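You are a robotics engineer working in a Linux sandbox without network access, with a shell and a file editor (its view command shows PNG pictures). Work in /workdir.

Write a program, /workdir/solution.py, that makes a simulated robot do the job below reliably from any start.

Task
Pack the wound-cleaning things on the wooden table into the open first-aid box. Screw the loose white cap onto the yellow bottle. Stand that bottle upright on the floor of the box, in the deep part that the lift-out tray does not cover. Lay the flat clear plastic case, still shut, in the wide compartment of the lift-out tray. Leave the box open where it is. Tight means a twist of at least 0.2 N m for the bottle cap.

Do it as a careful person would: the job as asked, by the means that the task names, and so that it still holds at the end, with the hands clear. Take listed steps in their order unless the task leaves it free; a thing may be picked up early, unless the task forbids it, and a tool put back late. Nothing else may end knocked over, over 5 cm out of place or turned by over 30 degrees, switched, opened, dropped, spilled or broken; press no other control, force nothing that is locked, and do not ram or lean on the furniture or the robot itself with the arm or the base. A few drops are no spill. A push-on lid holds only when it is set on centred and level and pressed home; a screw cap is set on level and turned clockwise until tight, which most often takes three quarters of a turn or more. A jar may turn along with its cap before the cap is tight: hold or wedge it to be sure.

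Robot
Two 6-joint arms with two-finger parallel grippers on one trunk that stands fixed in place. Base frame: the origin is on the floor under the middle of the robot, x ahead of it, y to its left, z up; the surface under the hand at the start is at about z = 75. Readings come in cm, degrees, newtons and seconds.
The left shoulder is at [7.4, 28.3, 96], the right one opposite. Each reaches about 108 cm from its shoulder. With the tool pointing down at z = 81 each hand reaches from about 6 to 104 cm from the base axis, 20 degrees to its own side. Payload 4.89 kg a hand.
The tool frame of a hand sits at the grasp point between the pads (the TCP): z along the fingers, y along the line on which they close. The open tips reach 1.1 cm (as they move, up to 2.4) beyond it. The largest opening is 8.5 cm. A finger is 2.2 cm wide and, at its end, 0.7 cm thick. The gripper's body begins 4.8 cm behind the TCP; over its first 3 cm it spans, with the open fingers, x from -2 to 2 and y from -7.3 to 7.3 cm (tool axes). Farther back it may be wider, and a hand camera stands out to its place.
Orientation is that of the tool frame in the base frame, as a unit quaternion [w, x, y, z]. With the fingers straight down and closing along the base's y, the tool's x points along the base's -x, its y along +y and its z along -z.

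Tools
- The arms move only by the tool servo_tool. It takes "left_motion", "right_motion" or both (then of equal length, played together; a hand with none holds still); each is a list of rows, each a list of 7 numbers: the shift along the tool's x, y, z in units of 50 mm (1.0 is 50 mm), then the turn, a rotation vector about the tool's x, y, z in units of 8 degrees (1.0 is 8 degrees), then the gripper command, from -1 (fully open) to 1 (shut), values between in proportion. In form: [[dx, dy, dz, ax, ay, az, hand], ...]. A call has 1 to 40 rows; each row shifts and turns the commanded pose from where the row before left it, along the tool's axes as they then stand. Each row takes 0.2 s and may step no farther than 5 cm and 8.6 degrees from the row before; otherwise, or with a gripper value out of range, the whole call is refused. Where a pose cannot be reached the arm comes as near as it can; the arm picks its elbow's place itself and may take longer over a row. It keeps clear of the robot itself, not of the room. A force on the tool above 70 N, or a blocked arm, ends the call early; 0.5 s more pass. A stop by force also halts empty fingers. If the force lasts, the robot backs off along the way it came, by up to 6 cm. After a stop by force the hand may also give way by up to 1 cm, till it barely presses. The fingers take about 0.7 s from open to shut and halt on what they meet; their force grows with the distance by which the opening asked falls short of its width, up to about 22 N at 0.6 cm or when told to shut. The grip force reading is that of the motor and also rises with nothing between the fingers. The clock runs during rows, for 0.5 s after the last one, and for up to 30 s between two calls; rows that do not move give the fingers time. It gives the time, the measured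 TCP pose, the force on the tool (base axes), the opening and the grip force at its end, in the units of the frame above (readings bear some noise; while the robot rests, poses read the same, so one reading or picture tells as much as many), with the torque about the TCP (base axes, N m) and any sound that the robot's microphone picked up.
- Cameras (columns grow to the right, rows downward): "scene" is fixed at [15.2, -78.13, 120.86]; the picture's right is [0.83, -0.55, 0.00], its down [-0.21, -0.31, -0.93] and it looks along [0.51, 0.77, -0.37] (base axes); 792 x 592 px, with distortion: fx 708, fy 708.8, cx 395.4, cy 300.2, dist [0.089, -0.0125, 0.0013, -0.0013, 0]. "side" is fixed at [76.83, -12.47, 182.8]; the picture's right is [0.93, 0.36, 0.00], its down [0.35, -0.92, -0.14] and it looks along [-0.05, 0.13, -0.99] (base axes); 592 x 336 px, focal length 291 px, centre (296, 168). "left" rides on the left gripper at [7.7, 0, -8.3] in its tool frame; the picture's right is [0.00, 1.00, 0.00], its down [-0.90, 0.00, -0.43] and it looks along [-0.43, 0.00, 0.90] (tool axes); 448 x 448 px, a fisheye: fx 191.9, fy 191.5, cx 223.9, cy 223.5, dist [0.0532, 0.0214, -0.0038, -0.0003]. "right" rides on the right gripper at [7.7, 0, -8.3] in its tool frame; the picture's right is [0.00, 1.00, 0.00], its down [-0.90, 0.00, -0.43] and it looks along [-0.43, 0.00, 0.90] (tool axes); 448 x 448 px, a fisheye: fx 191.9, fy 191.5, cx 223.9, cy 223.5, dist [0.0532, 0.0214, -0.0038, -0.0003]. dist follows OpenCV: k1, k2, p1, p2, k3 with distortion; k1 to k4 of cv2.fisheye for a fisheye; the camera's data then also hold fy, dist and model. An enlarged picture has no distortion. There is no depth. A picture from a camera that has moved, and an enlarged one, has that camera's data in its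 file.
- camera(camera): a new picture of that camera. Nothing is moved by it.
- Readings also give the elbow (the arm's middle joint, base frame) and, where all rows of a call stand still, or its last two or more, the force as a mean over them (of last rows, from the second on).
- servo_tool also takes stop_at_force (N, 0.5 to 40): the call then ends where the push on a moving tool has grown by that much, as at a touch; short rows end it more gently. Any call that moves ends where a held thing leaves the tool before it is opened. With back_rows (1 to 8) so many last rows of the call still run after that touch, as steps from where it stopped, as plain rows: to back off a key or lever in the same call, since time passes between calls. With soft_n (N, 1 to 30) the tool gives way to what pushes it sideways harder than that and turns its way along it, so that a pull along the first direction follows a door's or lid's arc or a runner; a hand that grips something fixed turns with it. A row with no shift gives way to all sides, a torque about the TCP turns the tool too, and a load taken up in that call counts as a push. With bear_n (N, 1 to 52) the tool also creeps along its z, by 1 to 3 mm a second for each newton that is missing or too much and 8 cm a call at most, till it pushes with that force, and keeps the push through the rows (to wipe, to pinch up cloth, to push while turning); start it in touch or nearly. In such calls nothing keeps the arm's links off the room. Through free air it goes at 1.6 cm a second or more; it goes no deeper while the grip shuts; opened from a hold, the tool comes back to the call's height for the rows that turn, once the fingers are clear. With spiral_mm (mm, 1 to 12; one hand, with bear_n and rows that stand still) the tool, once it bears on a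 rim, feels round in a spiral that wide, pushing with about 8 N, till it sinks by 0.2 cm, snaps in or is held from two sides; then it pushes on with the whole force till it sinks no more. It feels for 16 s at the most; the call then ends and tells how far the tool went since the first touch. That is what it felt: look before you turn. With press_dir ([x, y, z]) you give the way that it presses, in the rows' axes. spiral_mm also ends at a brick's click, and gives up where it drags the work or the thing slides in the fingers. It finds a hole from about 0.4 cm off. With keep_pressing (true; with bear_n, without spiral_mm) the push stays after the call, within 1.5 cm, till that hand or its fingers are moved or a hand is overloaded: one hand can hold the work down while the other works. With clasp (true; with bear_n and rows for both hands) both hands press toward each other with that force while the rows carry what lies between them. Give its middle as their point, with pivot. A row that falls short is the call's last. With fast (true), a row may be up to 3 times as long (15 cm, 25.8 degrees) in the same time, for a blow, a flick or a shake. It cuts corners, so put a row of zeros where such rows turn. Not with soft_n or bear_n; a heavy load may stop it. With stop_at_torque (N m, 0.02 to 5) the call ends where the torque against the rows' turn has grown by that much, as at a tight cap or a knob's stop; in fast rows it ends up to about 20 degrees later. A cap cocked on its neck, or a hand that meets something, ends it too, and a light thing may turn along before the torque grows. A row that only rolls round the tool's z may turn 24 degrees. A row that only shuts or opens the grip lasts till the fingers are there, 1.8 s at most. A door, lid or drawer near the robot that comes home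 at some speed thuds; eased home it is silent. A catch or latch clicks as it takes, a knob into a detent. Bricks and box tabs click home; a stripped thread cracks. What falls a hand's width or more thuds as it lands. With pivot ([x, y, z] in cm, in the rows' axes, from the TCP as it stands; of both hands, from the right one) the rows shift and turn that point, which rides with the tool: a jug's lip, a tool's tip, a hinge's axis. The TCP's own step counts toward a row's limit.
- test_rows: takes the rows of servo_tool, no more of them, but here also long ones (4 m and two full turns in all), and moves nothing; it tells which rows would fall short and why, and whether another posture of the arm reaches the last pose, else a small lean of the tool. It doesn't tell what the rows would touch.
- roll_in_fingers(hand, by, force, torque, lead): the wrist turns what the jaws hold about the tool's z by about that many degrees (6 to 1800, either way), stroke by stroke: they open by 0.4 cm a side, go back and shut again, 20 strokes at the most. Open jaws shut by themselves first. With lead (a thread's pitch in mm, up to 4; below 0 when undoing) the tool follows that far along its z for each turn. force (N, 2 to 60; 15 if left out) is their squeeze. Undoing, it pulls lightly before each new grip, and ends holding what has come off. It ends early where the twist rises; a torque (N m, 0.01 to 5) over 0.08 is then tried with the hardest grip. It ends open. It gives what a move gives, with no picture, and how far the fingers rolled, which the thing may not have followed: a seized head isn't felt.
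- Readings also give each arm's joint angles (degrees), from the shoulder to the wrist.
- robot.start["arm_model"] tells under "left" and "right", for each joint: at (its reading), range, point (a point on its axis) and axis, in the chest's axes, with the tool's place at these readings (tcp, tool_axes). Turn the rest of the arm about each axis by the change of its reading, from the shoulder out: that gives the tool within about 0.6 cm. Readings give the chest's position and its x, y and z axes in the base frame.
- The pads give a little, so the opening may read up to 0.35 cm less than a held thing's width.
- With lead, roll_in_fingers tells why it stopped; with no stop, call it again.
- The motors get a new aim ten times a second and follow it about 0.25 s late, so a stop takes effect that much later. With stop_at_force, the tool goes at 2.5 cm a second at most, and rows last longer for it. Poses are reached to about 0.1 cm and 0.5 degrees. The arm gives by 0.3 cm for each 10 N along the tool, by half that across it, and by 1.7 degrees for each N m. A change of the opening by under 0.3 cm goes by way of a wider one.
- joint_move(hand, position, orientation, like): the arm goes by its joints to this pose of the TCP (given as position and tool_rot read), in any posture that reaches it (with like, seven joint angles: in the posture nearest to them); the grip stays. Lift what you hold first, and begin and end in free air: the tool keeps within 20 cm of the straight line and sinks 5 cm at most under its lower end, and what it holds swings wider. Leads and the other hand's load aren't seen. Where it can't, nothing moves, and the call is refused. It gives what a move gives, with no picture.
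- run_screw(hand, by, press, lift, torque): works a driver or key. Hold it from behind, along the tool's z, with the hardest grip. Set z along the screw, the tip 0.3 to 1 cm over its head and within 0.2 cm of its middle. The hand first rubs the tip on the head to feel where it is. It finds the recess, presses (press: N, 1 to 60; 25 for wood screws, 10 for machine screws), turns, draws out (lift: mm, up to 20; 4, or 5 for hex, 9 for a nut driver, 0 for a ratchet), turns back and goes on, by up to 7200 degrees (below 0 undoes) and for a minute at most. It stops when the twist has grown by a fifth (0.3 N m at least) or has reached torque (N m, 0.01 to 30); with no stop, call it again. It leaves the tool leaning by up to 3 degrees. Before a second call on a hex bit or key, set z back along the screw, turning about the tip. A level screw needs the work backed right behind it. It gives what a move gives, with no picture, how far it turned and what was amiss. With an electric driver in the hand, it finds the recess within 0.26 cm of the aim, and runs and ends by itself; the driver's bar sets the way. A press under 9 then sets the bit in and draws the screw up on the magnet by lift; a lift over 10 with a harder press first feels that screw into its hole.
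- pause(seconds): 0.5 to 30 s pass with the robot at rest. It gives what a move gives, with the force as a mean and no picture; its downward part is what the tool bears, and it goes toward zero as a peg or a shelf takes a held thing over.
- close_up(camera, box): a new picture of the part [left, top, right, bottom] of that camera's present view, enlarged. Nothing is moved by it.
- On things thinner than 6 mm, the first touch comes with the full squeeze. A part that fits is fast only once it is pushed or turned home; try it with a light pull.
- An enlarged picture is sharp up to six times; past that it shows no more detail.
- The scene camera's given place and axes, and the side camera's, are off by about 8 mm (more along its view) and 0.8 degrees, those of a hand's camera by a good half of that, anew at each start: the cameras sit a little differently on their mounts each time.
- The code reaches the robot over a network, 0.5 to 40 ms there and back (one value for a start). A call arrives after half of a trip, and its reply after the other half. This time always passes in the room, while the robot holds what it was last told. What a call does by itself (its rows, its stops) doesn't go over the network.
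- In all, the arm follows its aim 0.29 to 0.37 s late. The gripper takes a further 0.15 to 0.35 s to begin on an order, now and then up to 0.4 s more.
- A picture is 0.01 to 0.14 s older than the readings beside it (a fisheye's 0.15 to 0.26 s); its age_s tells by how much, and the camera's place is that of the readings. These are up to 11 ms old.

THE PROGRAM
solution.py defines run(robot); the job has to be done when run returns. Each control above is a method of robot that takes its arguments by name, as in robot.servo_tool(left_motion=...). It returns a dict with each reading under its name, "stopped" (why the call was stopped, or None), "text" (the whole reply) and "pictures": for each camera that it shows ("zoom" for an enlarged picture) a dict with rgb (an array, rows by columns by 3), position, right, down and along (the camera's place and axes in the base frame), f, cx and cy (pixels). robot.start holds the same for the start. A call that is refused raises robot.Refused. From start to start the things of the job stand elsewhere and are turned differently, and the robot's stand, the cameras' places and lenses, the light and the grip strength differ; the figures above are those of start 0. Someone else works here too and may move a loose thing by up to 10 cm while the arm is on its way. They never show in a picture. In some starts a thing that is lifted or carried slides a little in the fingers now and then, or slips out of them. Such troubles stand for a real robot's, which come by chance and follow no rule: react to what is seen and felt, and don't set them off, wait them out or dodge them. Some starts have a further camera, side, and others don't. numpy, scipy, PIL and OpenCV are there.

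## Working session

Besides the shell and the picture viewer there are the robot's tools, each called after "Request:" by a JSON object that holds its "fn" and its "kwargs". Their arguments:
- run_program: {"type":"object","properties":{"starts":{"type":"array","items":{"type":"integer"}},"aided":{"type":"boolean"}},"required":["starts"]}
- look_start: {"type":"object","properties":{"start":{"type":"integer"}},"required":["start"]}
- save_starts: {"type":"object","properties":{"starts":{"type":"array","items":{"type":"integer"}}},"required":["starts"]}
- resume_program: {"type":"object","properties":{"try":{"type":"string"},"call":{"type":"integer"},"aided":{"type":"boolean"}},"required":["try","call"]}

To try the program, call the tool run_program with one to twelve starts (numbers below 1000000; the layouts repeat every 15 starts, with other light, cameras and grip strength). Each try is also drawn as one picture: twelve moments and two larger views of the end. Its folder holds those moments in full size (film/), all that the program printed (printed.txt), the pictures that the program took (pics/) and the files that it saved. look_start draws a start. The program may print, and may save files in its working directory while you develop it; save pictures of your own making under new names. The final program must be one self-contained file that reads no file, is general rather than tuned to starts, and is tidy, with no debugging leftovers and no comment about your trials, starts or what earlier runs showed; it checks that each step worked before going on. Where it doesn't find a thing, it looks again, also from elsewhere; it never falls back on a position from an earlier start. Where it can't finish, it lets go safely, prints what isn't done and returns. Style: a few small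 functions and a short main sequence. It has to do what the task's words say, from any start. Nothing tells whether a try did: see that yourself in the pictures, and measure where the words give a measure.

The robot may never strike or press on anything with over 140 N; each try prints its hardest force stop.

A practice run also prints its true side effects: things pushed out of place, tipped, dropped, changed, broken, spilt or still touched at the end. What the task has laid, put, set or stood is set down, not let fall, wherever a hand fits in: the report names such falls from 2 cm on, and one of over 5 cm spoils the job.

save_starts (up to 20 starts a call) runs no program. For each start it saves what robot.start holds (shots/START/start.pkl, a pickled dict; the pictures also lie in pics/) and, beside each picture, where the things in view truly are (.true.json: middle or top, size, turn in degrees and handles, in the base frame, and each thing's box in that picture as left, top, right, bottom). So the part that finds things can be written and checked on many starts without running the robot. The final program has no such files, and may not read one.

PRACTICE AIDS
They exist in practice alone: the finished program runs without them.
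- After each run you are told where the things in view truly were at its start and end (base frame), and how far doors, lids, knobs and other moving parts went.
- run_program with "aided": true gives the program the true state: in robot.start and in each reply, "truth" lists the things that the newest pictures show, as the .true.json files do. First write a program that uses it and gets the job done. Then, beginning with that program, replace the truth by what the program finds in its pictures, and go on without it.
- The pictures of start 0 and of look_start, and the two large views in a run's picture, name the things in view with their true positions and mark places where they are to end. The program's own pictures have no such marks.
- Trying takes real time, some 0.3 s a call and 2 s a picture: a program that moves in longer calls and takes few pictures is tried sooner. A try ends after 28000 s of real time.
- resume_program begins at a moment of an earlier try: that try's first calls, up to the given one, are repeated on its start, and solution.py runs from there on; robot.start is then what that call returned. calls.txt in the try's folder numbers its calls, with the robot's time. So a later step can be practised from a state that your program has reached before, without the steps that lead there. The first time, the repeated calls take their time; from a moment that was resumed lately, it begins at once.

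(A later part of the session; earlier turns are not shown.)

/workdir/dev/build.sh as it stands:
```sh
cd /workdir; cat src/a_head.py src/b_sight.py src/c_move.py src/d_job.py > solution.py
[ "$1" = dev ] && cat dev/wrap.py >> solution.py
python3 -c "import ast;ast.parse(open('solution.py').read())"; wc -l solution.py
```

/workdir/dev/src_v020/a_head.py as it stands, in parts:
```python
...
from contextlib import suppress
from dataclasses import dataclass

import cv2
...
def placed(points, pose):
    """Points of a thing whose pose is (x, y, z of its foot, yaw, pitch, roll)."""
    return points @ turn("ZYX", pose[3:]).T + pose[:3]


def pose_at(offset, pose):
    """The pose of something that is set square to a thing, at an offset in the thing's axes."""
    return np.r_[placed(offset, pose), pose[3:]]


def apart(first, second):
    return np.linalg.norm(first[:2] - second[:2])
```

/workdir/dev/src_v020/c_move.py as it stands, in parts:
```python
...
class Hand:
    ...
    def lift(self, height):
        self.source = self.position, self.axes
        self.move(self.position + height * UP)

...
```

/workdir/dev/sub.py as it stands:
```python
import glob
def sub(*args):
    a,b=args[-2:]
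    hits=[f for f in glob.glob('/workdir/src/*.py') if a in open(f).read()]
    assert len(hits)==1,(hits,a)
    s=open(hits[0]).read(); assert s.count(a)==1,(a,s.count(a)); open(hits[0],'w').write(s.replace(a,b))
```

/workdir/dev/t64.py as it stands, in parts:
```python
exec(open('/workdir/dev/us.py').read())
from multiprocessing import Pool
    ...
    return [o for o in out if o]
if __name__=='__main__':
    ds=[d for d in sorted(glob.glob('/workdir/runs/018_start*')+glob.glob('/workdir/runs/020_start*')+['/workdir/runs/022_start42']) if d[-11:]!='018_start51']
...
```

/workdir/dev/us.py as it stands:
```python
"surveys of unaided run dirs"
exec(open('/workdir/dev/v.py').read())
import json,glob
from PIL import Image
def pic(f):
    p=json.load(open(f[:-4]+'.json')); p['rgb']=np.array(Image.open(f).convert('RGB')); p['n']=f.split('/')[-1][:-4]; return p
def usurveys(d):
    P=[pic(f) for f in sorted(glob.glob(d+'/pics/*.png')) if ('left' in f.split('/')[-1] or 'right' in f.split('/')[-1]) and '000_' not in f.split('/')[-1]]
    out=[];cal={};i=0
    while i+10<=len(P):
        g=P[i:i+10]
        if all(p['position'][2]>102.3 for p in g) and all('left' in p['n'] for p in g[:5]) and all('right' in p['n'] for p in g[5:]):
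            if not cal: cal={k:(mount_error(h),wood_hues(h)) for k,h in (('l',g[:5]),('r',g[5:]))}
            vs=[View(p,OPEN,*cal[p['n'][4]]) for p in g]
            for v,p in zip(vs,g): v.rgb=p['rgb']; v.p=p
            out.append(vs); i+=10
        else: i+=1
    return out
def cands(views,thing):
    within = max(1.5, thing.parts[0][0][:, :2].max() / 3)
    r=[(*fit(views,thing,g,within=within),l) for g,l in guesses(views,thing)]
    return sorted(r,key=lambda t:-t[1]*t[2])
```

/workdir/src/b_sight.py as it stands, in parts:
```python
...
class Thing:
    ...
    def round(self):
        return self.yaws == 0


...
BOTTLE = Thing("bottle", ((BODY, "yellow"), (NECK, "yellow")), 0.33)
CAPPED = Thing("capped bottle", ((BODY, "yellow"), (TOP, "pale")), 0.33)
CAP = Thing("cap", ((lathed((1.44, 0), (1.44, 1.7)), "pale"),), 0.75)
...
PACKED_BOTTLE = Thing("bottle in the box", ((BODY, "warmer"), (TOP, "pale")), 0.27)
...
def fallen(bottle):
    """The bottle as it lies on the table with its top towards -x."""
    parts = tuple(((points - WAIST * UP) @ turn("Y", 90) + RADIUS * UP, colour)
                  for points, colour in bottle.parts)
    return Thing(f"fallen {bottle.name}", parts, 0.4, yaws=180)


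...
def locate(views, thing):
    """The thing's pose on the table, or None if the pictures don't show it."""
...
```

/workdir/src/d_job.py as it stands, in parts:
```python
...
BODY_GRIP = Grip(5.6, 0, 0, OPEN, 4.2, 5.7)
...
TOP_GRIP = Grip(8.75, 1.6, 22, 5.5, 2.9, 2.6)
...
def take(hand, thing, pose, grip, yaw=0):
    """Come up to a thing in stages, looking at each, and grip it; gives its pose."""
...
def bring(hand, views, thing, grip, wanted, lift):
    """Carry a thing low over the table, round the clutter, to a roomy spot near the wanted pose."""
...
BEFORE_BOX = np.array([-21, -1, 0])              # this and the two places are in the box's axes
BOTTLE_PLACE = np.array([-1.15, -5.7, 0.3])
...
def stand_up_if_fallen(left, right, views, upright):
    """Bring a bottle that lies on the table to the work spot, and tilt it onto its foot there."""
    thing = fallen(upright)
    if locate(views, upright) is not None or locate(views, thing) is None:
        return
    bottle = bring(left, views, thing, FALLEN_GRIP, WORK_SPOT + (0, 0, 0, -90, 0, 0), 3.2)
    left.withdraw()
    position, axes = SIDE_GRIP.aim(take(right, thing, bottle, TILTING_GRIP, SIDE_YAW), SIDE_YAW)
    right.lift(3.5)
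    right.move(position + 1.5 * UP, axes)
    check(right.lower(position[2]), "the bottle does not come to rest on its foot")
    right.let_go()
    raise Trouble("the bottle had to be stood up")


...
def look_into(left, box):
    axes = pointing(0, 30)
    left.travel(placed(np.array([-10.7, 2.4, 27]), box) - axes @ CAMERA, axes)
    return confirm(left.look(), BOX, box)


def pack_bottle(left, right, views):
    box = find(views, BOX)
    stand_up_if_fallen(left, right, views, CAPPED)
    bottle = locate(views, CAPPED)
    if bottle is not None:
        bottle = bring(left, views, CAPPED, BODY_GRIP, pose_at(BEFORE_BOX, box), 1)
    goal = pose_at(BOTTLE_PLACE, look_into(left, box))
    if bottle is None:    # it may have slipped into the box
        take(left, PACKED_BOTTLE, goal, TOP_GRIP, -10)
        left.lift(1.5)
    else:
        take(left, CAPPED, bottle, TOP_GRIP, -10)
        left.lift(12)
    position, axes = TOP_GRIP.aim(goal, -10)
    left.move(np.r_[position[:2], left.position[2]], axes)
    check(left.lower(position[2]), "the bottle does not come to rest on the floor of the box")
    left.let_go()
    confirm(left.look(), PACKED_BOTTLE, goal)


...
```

```bash
cd /workdir; sh dev/build.sh; cat dev/v.py; for r in 024_start46 024_start52 024_start42; do echo == $r; grep -E 'FIT|TROUBLE|DROP' runs/$r/log.txt | cut -c1-170 | tail -22; done
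```

```text
748 solution.py
import sys,pickle,numpy as np,cv2
sys.path.insert(0,'/workdir')
src=''.join(open(f'/workdir/src/{n}.py').read() for n in ('a_head','b_sight','c_move','d_job'))
exec(src,globals())
np.set_printoptions(precision=2,suppress=True,linewidth=200)
def load(f):
    p=pickle.load(open(f,'rb')); return p,View(p,p['gap'],*p['cal'])
def draw(p,v,thing,pose,S=2):
    ims=[cv2.resize(p['rgb'][:,:,::-1].copy(),None,fx=S,fy=S)]
    for c in sorted({c for _,c in thing.parts}):
        im=np.nan_to_num(np.clip(v.images[c],0,1),nan=.3); ims.append(cv2.resize(cv2.cvtColor(np.uint8(im*255),cv2.COLOR_GRAY2BGR),None,fx=S,fy=S))
    for c,sp,n in outline(v,thing,pose):
        for q in v.project(placed(sp,pose)):
            for im in ims: cv2.circle(im,(int(q[0]*S+S/2),int(q[1]*S+S/2)),1,(0,0,255),-1)
    return np.hstack(ims)
== 024_start46
   FIT#92 capped bottle x10 [61.74 12.77 75.    0.    0.    0.  ] sup 0.40 d0.38 bottle[62.5, 13.0] z74.7 y-69 t90
   FIT#92 capped bottle x10 [61.74 12.77 75.    0.    0.    0.  ] sup 0.40 d0.38 bottle[62.5, 13.0] z74.7 y-69 t90
   FIT#92 capped bottle x10 [61.74 12.77 75.    0.    0.    0.  ] sup 0.40 d0.38 bottle[62.5, 13.0] z74.7 y-69 t90
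   FIT#93 capped bottle x1 [61.87 13.01 75.    0.    0.    0.  ] sup 0.29 d0.28 bottle[62.5, 13.0] z74.7 y-69 t90
TROUBLE the capped bottle is not seen where it should be
   FIT#103 box x10 [90.37 13.67 75.    1.04  0.    0.  ] sup 0.62 d0.76 box[90.7, 13.9] z75.0 y-89 t0
   FIT#103 box x10 [ 92.51 -23.87  75.     1.2    0.     0.  ] sup 0.33 d2.81 box[90.7, 13.9] z75.0 y-89 t0
   FIT#103 box x10 [ 92.89 -32.21  75.     3.95   0.     0.  ] sup 0.38 d2.40 box[90.7, 13.9] z75.0 y-89 t0
   FIT#103 capped bottle x10 [61.75 12.66 75.    0.    0.    0.  ] sup 0.36 d0.30 bottle[62.5, 13.0] z74.7 y-69 t90
   FIT#103 capped bottle x10 [61.75 12.66 75.    0.    0.    0.  ] sup 0.36 d0.30 bottle[62.5, 13.0] z74.7 y-69 t90
   FIT#103 capped bottle x10 [61.75 12.66 75.    0.    0.    0.  ] sup 0.36 d0.30 bottle[62.5, 13.0] z74.7 y-69 t90
   FIT#104 capped bottle x1 [61.87 13.11 75.    0.    0.    0.  ] sup 0.28 d0.46 bottle[62.5, 13.0] z74.7 y-69 t90
TROUBLE the capped bottle is not seen where it should be
   FIT#114 box x10 [90.36 13.67 75.    0.99  0.    0.  ] sup 0.65 d1.09 box[90.7, 13.9] z75.0 y-89 t0
   FIT#114 box x10 [ 92.56 -23.93  75.     0.88   0.     0.  ] sup 0.32 d2.89 box[90.7, 13.9] z75.0 y-89 t0
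   FIT#114 box x10 [ 92.94 -32.27  75.     4.18   0.     0.  ] sup 0.39 d2.46 box[90.7, 13.9] z75.0 y-89 t0
   FIT#114 capped bottle x10 [61.74 12.66 75.    0.    0.    0.  ] sup 0.37 d0.30 bottle[62.5, 13.0] z74.7 y-69 t90
   FIT#114 capped bottle x10 [61.74 12.66 75.    0.    0.    0.  ] sup 0.37 d0.30 bottle[62.5, 13.0] z74.7 y-69 t90
   FIT#114 capped bottle x10 [61.74 12.66 75.    0.    0.    0.  ] sup 0.37 d0.30 bottle[62.5, 13.0] z74.7 y-69 t90
   FIT#115 capped bottle x1 [61.84 13.11 75.    0.    0.    0.  ] sup 0.28 d0.47 bottle[62.5, 13.0] z74.7 y-69 t90
TROUBLE the capped bottle is not seen where it should be
TROUBLE too many tries
== 024_start52
   FIT#118 capped bottle x10 [87.21  8.07 75.    0.    0.    0.  ] sup 0.35 d2.21 bottle[84.8, 8.1] z75.3 y-133 t0
   FIT#118 capped bottle x10 [87.21  8.07 75.    0.    0.    0.  ] sup 0.35 d2.21 bottle[84.8, 8.1] z75.3 y-133 t0
   FIT#118 capped bottle x10 [87.21  8.07 75.    0.    0.    0.  ] sup 0.35 d2.21 bottle[84.8, 8.1] z75.3 y-133 t0
   FIT#119 capped bottle x1 [87.21  8.07 75.    0.    0.    0.  ] sup 0.00 d0.00 bottle[84.8, 8.1] z75.3 y-133 t0
TROUBLE the capped bottle is not seen where it should be
   FIT#129 box x10 [85.46 13.66 75.    1.35  0.    0.  ] sup 0.64 d0.17 box[85.7, 13.9] z75.0 y-89 t0
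   FIT#129 box x10 [85.51 22.56 75.   -1.46  0.    0.  ] sup 0.34 d2.06 box[85.7, 13.9] z75.0 y-89 t0
   FIT#129 box x10 [ 87.16 -35.81  75.    -1.84   0.     0.  ] sup 0.16 d2.31 box[85.7, 13.9] z75.0 y-89 t0
   FIT#129 capped bottle x10 [87.35  8.04 75.    0.    0.    0.  ] sup 0.35 d2.35 bottle[84.8, 8.1] z75.3 y-133 t0
   FIT#129 capped bottle x10 [87.35  8.04 75.    0.    0.    0.  ] sup 0.35 d2.35 bottle[84.8, 8.1] z75.3 y-133 t0
   FIT#129 capped bottle x10 [87.35  8.04 75.    0.    0.    0.  ] sup 0.35 d2.35 bottle[84.8, 8.1] z75.3 y-133 t0
   FIT#130 capped bottle x1 [87.35  8.04 75.    0.    0.    0.  ] sup 0.00 d0.00 bottle[84.8, 8.1] z75.3 y-133 t0
TROUBLE the capped bottle is not seen where it should be
   FIT#140 box x10 [85.45 13.62 75.    1.32  0.    0.  ] sup 0.63 d0.63 box[85.7, 13.9] z75.0 y-89 t0
   FIT#140 box x10 [85.44 22.62 75.   -0.97  0.    0.  ] sup 0.32 d2.12 box[85.7, 13.9] z75.0 y-89 t0
   FIT#140 box x10 [ 86.8  -35.72  75.     0.86   0.     0.  ] sup 0.15 d2.23 box[85.7, 13.9] z75.0 y-89 t0
   FIT#140 capped bottle x10 [87.34  8.03 75.    0.    0.    0.  ] sup 0.36 d2.34 bottle[84.8, 8.1] z75.3 y-133 t0
   FIT#140 capped bottle x10 [87.34  8.03 75.    0.    0.    0.  ] sup 0.36 d2.34 bottle[84.8, 8.1] z75.3 y-133 t0
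   FIT#140 capped bottle x10 [87.34  8.03 75.    0.    0.    0.  ] sup 0.36 d2.34 bottle[84.8, 8.1] z75.3 y-133 t0
   FIT#141 capped bottle x1 [87.34  8.03 75.    0.    0.    0.  ] sup 0.00 d0.00 bottle[84.8, 8.1] z75.3 y-133 t0
TROUBLE the capped bottle is not seen where it should be
TROUBLE too many tries
== 024_start42
   FIT#109 box x10 [ 97.12 -10.28  75.    26.61   0.     0.  ] sup 0.18 d3.97 box[95.7, 8.9] z75.0 y-89 t0
   FIT#110 box x1 [95.13  8.82 75.    0.28  0.    0.  ] sup 0.35 d0.25 box[95.7, 8.9] z75.0 y-89 t0
   FIT#111 bottle in the box x1 [94.31  2.35 75.3   0.28  0.    0.  ] sup 0.32 d0.83 bottle[93.7, 2.5] z75.3 y-157 t0
   FIT#112 bottle in the box x1 [93.75  2.42 75.3   0.28  0.    0.  ] sup 0.34 d0.57 bottle[93.7, 2.5] z75.3 y-157 t0
   FIT#113 bottle in the box x1 [93.8   2.44 75.3   0.28  0.    0.  ] sup 0.23 d0.06 bottle[93.7, 2.5] z75.3 y-157 t0
TROUBLE the bottle in the box is not seen where it should be
   FIT#123 box x10 [95.33  8.66 75.    1.33  0.    0.  ] sup 0.61 d1.34 box[95.7, 8.9] z75.0 y-89 t0
   FIT#123 box x10 [104.44 -21.1   75.    41.4    0.     0.  ] sup 0.15 d6.99 box[95.7, 8.9] z75.0 y-89 t0
   FIT#124 box x1 [95.07  8.84 75.   -0.04  0.    0.  ] sup 0.32 d0.33 box[95.7, 8.9] z75.0 y-89 t0
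   FIT#125 bottle in the box x1 [94.41  2.32 75.3  -0.04  0.    0.  ] sup 0.28 d0.96 bottle[93.7, 2.5] z75.3 y-157 t0
   FIT#126 bottle in the box x1 [93.71  2.44 75.3  -0.04  0.    0.  ] sup 0.37 d0.71 bottle[93.7, 2.5] z75.3 y-157 t0
   FIT#127 bottle in the box x1 [93.9   2.38 75.3  -0.04  0.    0.  ] sup 0.20 d0.20 bottle[93.7, 2.5] z75.3 y-157 t0
TROUBLE the bottle in the box is not seen where it should be
   FIT#137 box x10 [95.31 17.55 75.   -0.5   0.    0.  ] sup 0.32 d2.57 box[95.7, 8.9] z75.0 y-89 t0
   FIT#137 box x10 [95.31  8.65 75.    1.44  0.    0.  ] sup 0.60 d0.68 box[95.7, 8.9] z75.0 y-89 t0
   FIT#137 box x10 [104.66 -20.55  75.    46.61   0.     0.  ] sup 0.16 d7.52 box[95.7, 8.9] z75.0 y-89 t0
   FIT#138 box x1 [95.04  8.86 75.    0.37  0.    0.  ] sup 0.34 d0.34 box[95.7, 8.9] z75.0 y-89 t0
   FIT#139 bottle in the box x1 [94.37  2.34 75.3   0.37  0.    0.  ] sup 0.31 d0.92 bottle[93.7, 2.5] z75.3 y-157 t0
   FIT#140 bottle in the box x1 [93.57  2.49 75.3   0.37  0.    0.  ] sup 0.33 d0.81 bottle[93.7, 2.5] z75.3 y-157 t0
   FIT#141 bottle in the box x1 [93.74  2.43 75.3   0.37  0.    0.  ] sup 0.21 d0.18 bottle[93.7, 2.5] z75.3 y-157 t0
TROUBLE the bottle in the box is not seen where it should be
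TROUBLE too many tries
```

```bash
cd /workdir; cat > /tmp/e.py <<'EOF'
exec(open('/workdir/dev/sub.py').read())
sub("from dataclasses import dataclass\n","from dataclasses import dataclass, replace\n")
sub("""    thing = fallen(upright)
    if locate(views, upright) is not None or locate(views, thing) is None:
        return
""","""    thing = fallen(upright)
    if locate(views, replace(upright, doubt=0.5)) is not None or locate(views, thing) is None:
        return
""")
sub("""    bottle = locate(views, CAPPED)
    if bottle is not None:
        bottle = bring(left, views, CAPPED, BODY_GRIP, pose_at(BEFORE_BOX, box), 1)
    goal = pose_at(BOTTLE_PLACE, look_into(left, box))
    if bottle is None:    # it may have slipped into the box
        take(left, PACKED_BOTTLE, goal, TOP_GRIP, -10)
        left.lift(1.5)
    else:
        take(left, CAPPED, bottle, TOP_GRIP, -10)
        left.lift(12)
""","""    bottle = locate(views, CAPPED)
    on_table = bottle is not None and apart(bottle, placed(BOTTLE_PLACE, box)) > 7
    if on_table:
        bottle = bring(left, views, CAPPED, BODY_GRIP, pose_at(BEFORE_BOX, box), 1)
    goal = pose_at(BOTTLE_PLACE, look_into(left, box))
    if on_table:
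        take(left, CAPPED, bottle, TOP_GRIP, -10)
        left.lift(12)
    else:    # it may have slipped into the box
        take(left, PACKED_BOTTLE, goal, TOP_GRIP, -10)
        left.lift(1.5)
""")
EOF
python3 /tmp/e.py; sh dev/build.sh
cat > dev/t65.py <<'EOF'
exec(open('/workdir/dev/us.py').read())
import sys
from multiprocessing import Pool
def one(d):
    out=[]
    try: S=usurveys(d)
    except Exception as e: return f'{d} ERR {e}'
    for i,vs in enumerate(S[:6]):
        cap=locate(vs,CAP); th=CAPPED if cap is None else BOTTLE
        a=cands(vs,th)[:1]; b=cands(vs,fallen(th))[:1]
        f=lambda c: '-' if not c else f'{c[0][0][:2].round(0)} s{c[0][1]:.2f} l{c[0][2]:.2f}'
        fall=not(locate(vs,replace(th,doubt=.5)) is not None or locate(vs,fallen(th)) is None)
        out.append(f'{d[5:]} #{i} {th.name[:6]} up {f(a)} | fallen {f(b)} {"STANDUP" if fall else ""}')
    return '\n'.join(out)
if __name__=='__main__':
    with Pool(4) as p:
        for r in p.imap(one,sys.argv[1:]): print(r,flush=True)
EOF
nproc; OMP_NUM_THREADS=1 timeout 560 python3 dev/t65.py runs/020_start* runs/024_start46 runs/024_start52
```

```text
749 solution.py
2
020_start51 #0 bottle up [81. 21.] s0.65 l0.45 | fallen [83. 23.] s0.57 l0.51 
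020_start51 #1 capped up [43.  2.] s0.75 l0.43 | fallen [41.  1.] s0.53 l0.53 
020_start51 #2 capped up - | fallen [99.  8.] s0.29 l0.40 
020_start54 #0 bottle up [61. 37.] s0.90 l0.49 | fallen [61. 39.] s0.83 l0.61 
020_start54 #1 capped up [42.  2.] s0.67 l0.40 | fallen [39.  1.] s0.36 l0.50 
020_start54 #2 capped up [85. 14.] s0.16 l0.33 | fallen [79. 38.] s0.23 l0.46 
020_start55 #0 bottle up [71. 16.] s0.80 l0.53 | fallen [73. 18.] s0.41 l0.57 
020_start55 #1 bottle up [42.  2.] s0.82 l0.47 | fallen [40.  0.] s0.32 l0.45 
020_start55 #2 capped up [43.  2.] s0.77 l0.41 | fallen [40.  1.] s0.48 l0.53 
020_start55 #3 capped up [46.  6.] s0.82 l0.42 | fallen [83. 32.] s0.32 l0.40 
020_start55 #4 capped up - | fallen [83. 32.] s0.33 l0.43 
020_start55 #5 capped up - | fallen [83. 32.] s0.31 l0.39 
020_start56 #0 bottle up [72.  7.] s0.73 l0.48 | fallen [75.  7.] s0.41 l0.51 
020_start56 #1 capped up [43.  2.] s0.81 l0.38 | fallen [40.  1.] s0.45 l0.48 
020_start56 #2 capped up - | fallen [83. 32.] s0.34 l0.44 
020_start57 #0 bottle up [63.  2.] s0.86 l0.56 | fallen [63.  1.] s0.26 l0.50 
020_start57 #1 capped up [43.  2.] s0.66 l0.42 | fallen [41.  1.] s0.47 l0.51 
020_start57 #2 capped up - | fallen [89. 29.] s0.31 l0.41 
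020_start57 #3 capped up - | fallen [88. 28.] s0.35 l0.42 
020_start57 #4 capped up - | fallen [88. 27.] s0.36 l0.45 
020_start58 #0 bottle up [72. -2.] s0.76 l0.47 | fallen [74. -4.] s0.40 l0.46 
020_start58 #1 capped up [42.  2.] s0.85 l0.41 | fallen [40.  1.] s0.52 l0.53 
020_start58 #2 capped up - | fallen [84. 27.] s0.28 l0.40 
020_start59 #0 bottle up [60. 29.] s0.97 l0.51 | fallen [60. 31.] s0.68 l0.66 
020_start59 #1 capped up [44.  2.] s0.69 l0.44 | fallen [41.  1.] s0.48 l0.52 
020_start59 #2 capped up - | fallen [88. 27.] s0.29 l0.39 
020_start60 #0 bottle up [55.  4.] s0.84 l0.56 | fallen [84. 34.] s0.30 l0.45 
020_start60 #1 capped up [42.  2.] s0.83 l0.42 | fallen [40.  1.] s0.48 l0.53 
020_start60 #2 capped up [42.  2.] s0.83 l0.41 | fallen [40.  1.] s0.40 l0.46 
020_start60 #3 capped up - | fallen [83. 32.] s0.31 l0.46 
020_start61 #0 bottle up [56. 20.] s0.79 l0.49 | fallen [55. 22.] s0.44 l0.55 
020_start61 #1 capped up [42.  2.] s0.79 l0.43 | fallen [40.  2.] s0.51 l0.52 
020_start61 #2 capped up - | fallen [83. 32.] s0.33 l0.43 
020_start62 #0 bottle up [67. 31.] s0.87 l0.49 | fallen [67. 34.] s0.82 l0.60 
020_start62 #1 capped up [42.  2.] s0.78 l0.41 | fallen [40.  1.] s0.51 l0.52 
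020_start62 #2 capped up - | fallen [83. 32.] s0.32 l0.44 
020_start63 #0 bottle up [56. 28.] s0.80 l0.49 | fallen [56. 30.] s0.74 l0.63 
020_start63 #1 bottle up [56. 26.] s0.93 l0.58 | fallen [55. 29.] s0.35 l0.62 
020_start63 #2 capped up [42.  2.] s0.74 l0.38 | fallen [39.  1.] s0.50 l0.45 
020_start63 #3 capped up [70. -2.] s0.25 l0.34 | fallen [70. -2.] s0.66 l0.57 STANDUP
020_start63 #4 capped up [69. -2.] s0.26 l0.42 | fallen [70. -2.] s0.65 l0.63 STANDUP
020_start63 #5 capped up [69. -3.] s0.29 l0.32 | fallen [70. -2.] s0.60 l0.58 STANDUP
020_start64 #0 bottle up [51. 29.] s0.66 l0.45 | fallen [49. 31.] s0.60 l0.58 
020_start64 #1 bottle up [42. 15.] s0.86 l0.44 | fallen [40. 14.] s0.39 l0.48 
020_start64 #2 bottle up [42. 14.] s0.88 l0.46 | fallen [40. 15.] s0.57 l0.53 
020_start64 #3 capped up [42.  2.] s0.73 l0.39 | fallen [40.  1.] s0.41 l0.49 
020_start64 #4 capped up [69.  8.] s0.72 l0.40 | fallen [70. 11.] s0.37 l0.44 
020_start64 #5 capped up [85.  7.] s0.16 l0.33 | fallen [79. 34.] s0.24 l0.47 
024_start46 #0 bottle up [56. 20.] s0.80 l0.49 | fallen [54. 22.] s0.40 l0.56 
024_start46 #1 capped up [42.  2.] s0.72 l0.43 | fallen [40.  1.] s0.47 l0.54 
024_start46 #2 capped up [62. 13.] s0.38 l0.44 | fallen [63. 13.] s0.67 l0.64 STANDUP
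024_start46 #3 capped up [62. 13.] s0.38 l0.45 | fallen [63. 13.] s0.69 l0.64 STANDUP
024_start46 #4 capped up [62. 13.] s0.37 l0.44 | fallen [63. 13.] s0.69 l0.63 STANDUP
024_start46 #5 capped up [62. 13.] s0.39 l0.45 | fallen [63. 13.] s0.65 l0.64 STANDUP
024_start52 #0 bottle up [53. 11.] s0.75 l0.51 | fallen [50. 11.] s0.30 l0.46 
024_start52 #1 bottle up [51. 14.] s0.28 l0.35 | fallen [49. 14.] s0.59 l0.53 STANDUP
024_start52 #2 bottle up [43.  2.] s0.75 l0.45 | fallen [41.  1.] s0.55 l0.51 
024_start52 #3 capped up [43.  2.] s0.74 l0.41 | fallen [41.  1.] s0.48 l0.50 
024_start52 #4 capped up [87.  8.] s0.36 l0.36 | fallen [89.  8.] s0.30 l0.42 
024_start52 #5 capped up [87.  8.] s0.35 l0.36 | fallen [88.  8.] s0.28 l0.43 
```

```bash
cd /workdir; sh dev/build.sh; grep -nE 'pickle|open\(|truth|LOG|on purpose' solution.py; awk 'length>100{print FILENAME": "FNR}' solution.py; python3 -m pyflakes solution.py 2>&1 | head; cp solution.py dev/solution_v025.py; mkdir -p dev/src_v025; cp src/*.py dev/src_v025/
```

```text
749 solution.py
python3.13: No module named pyflakes
```

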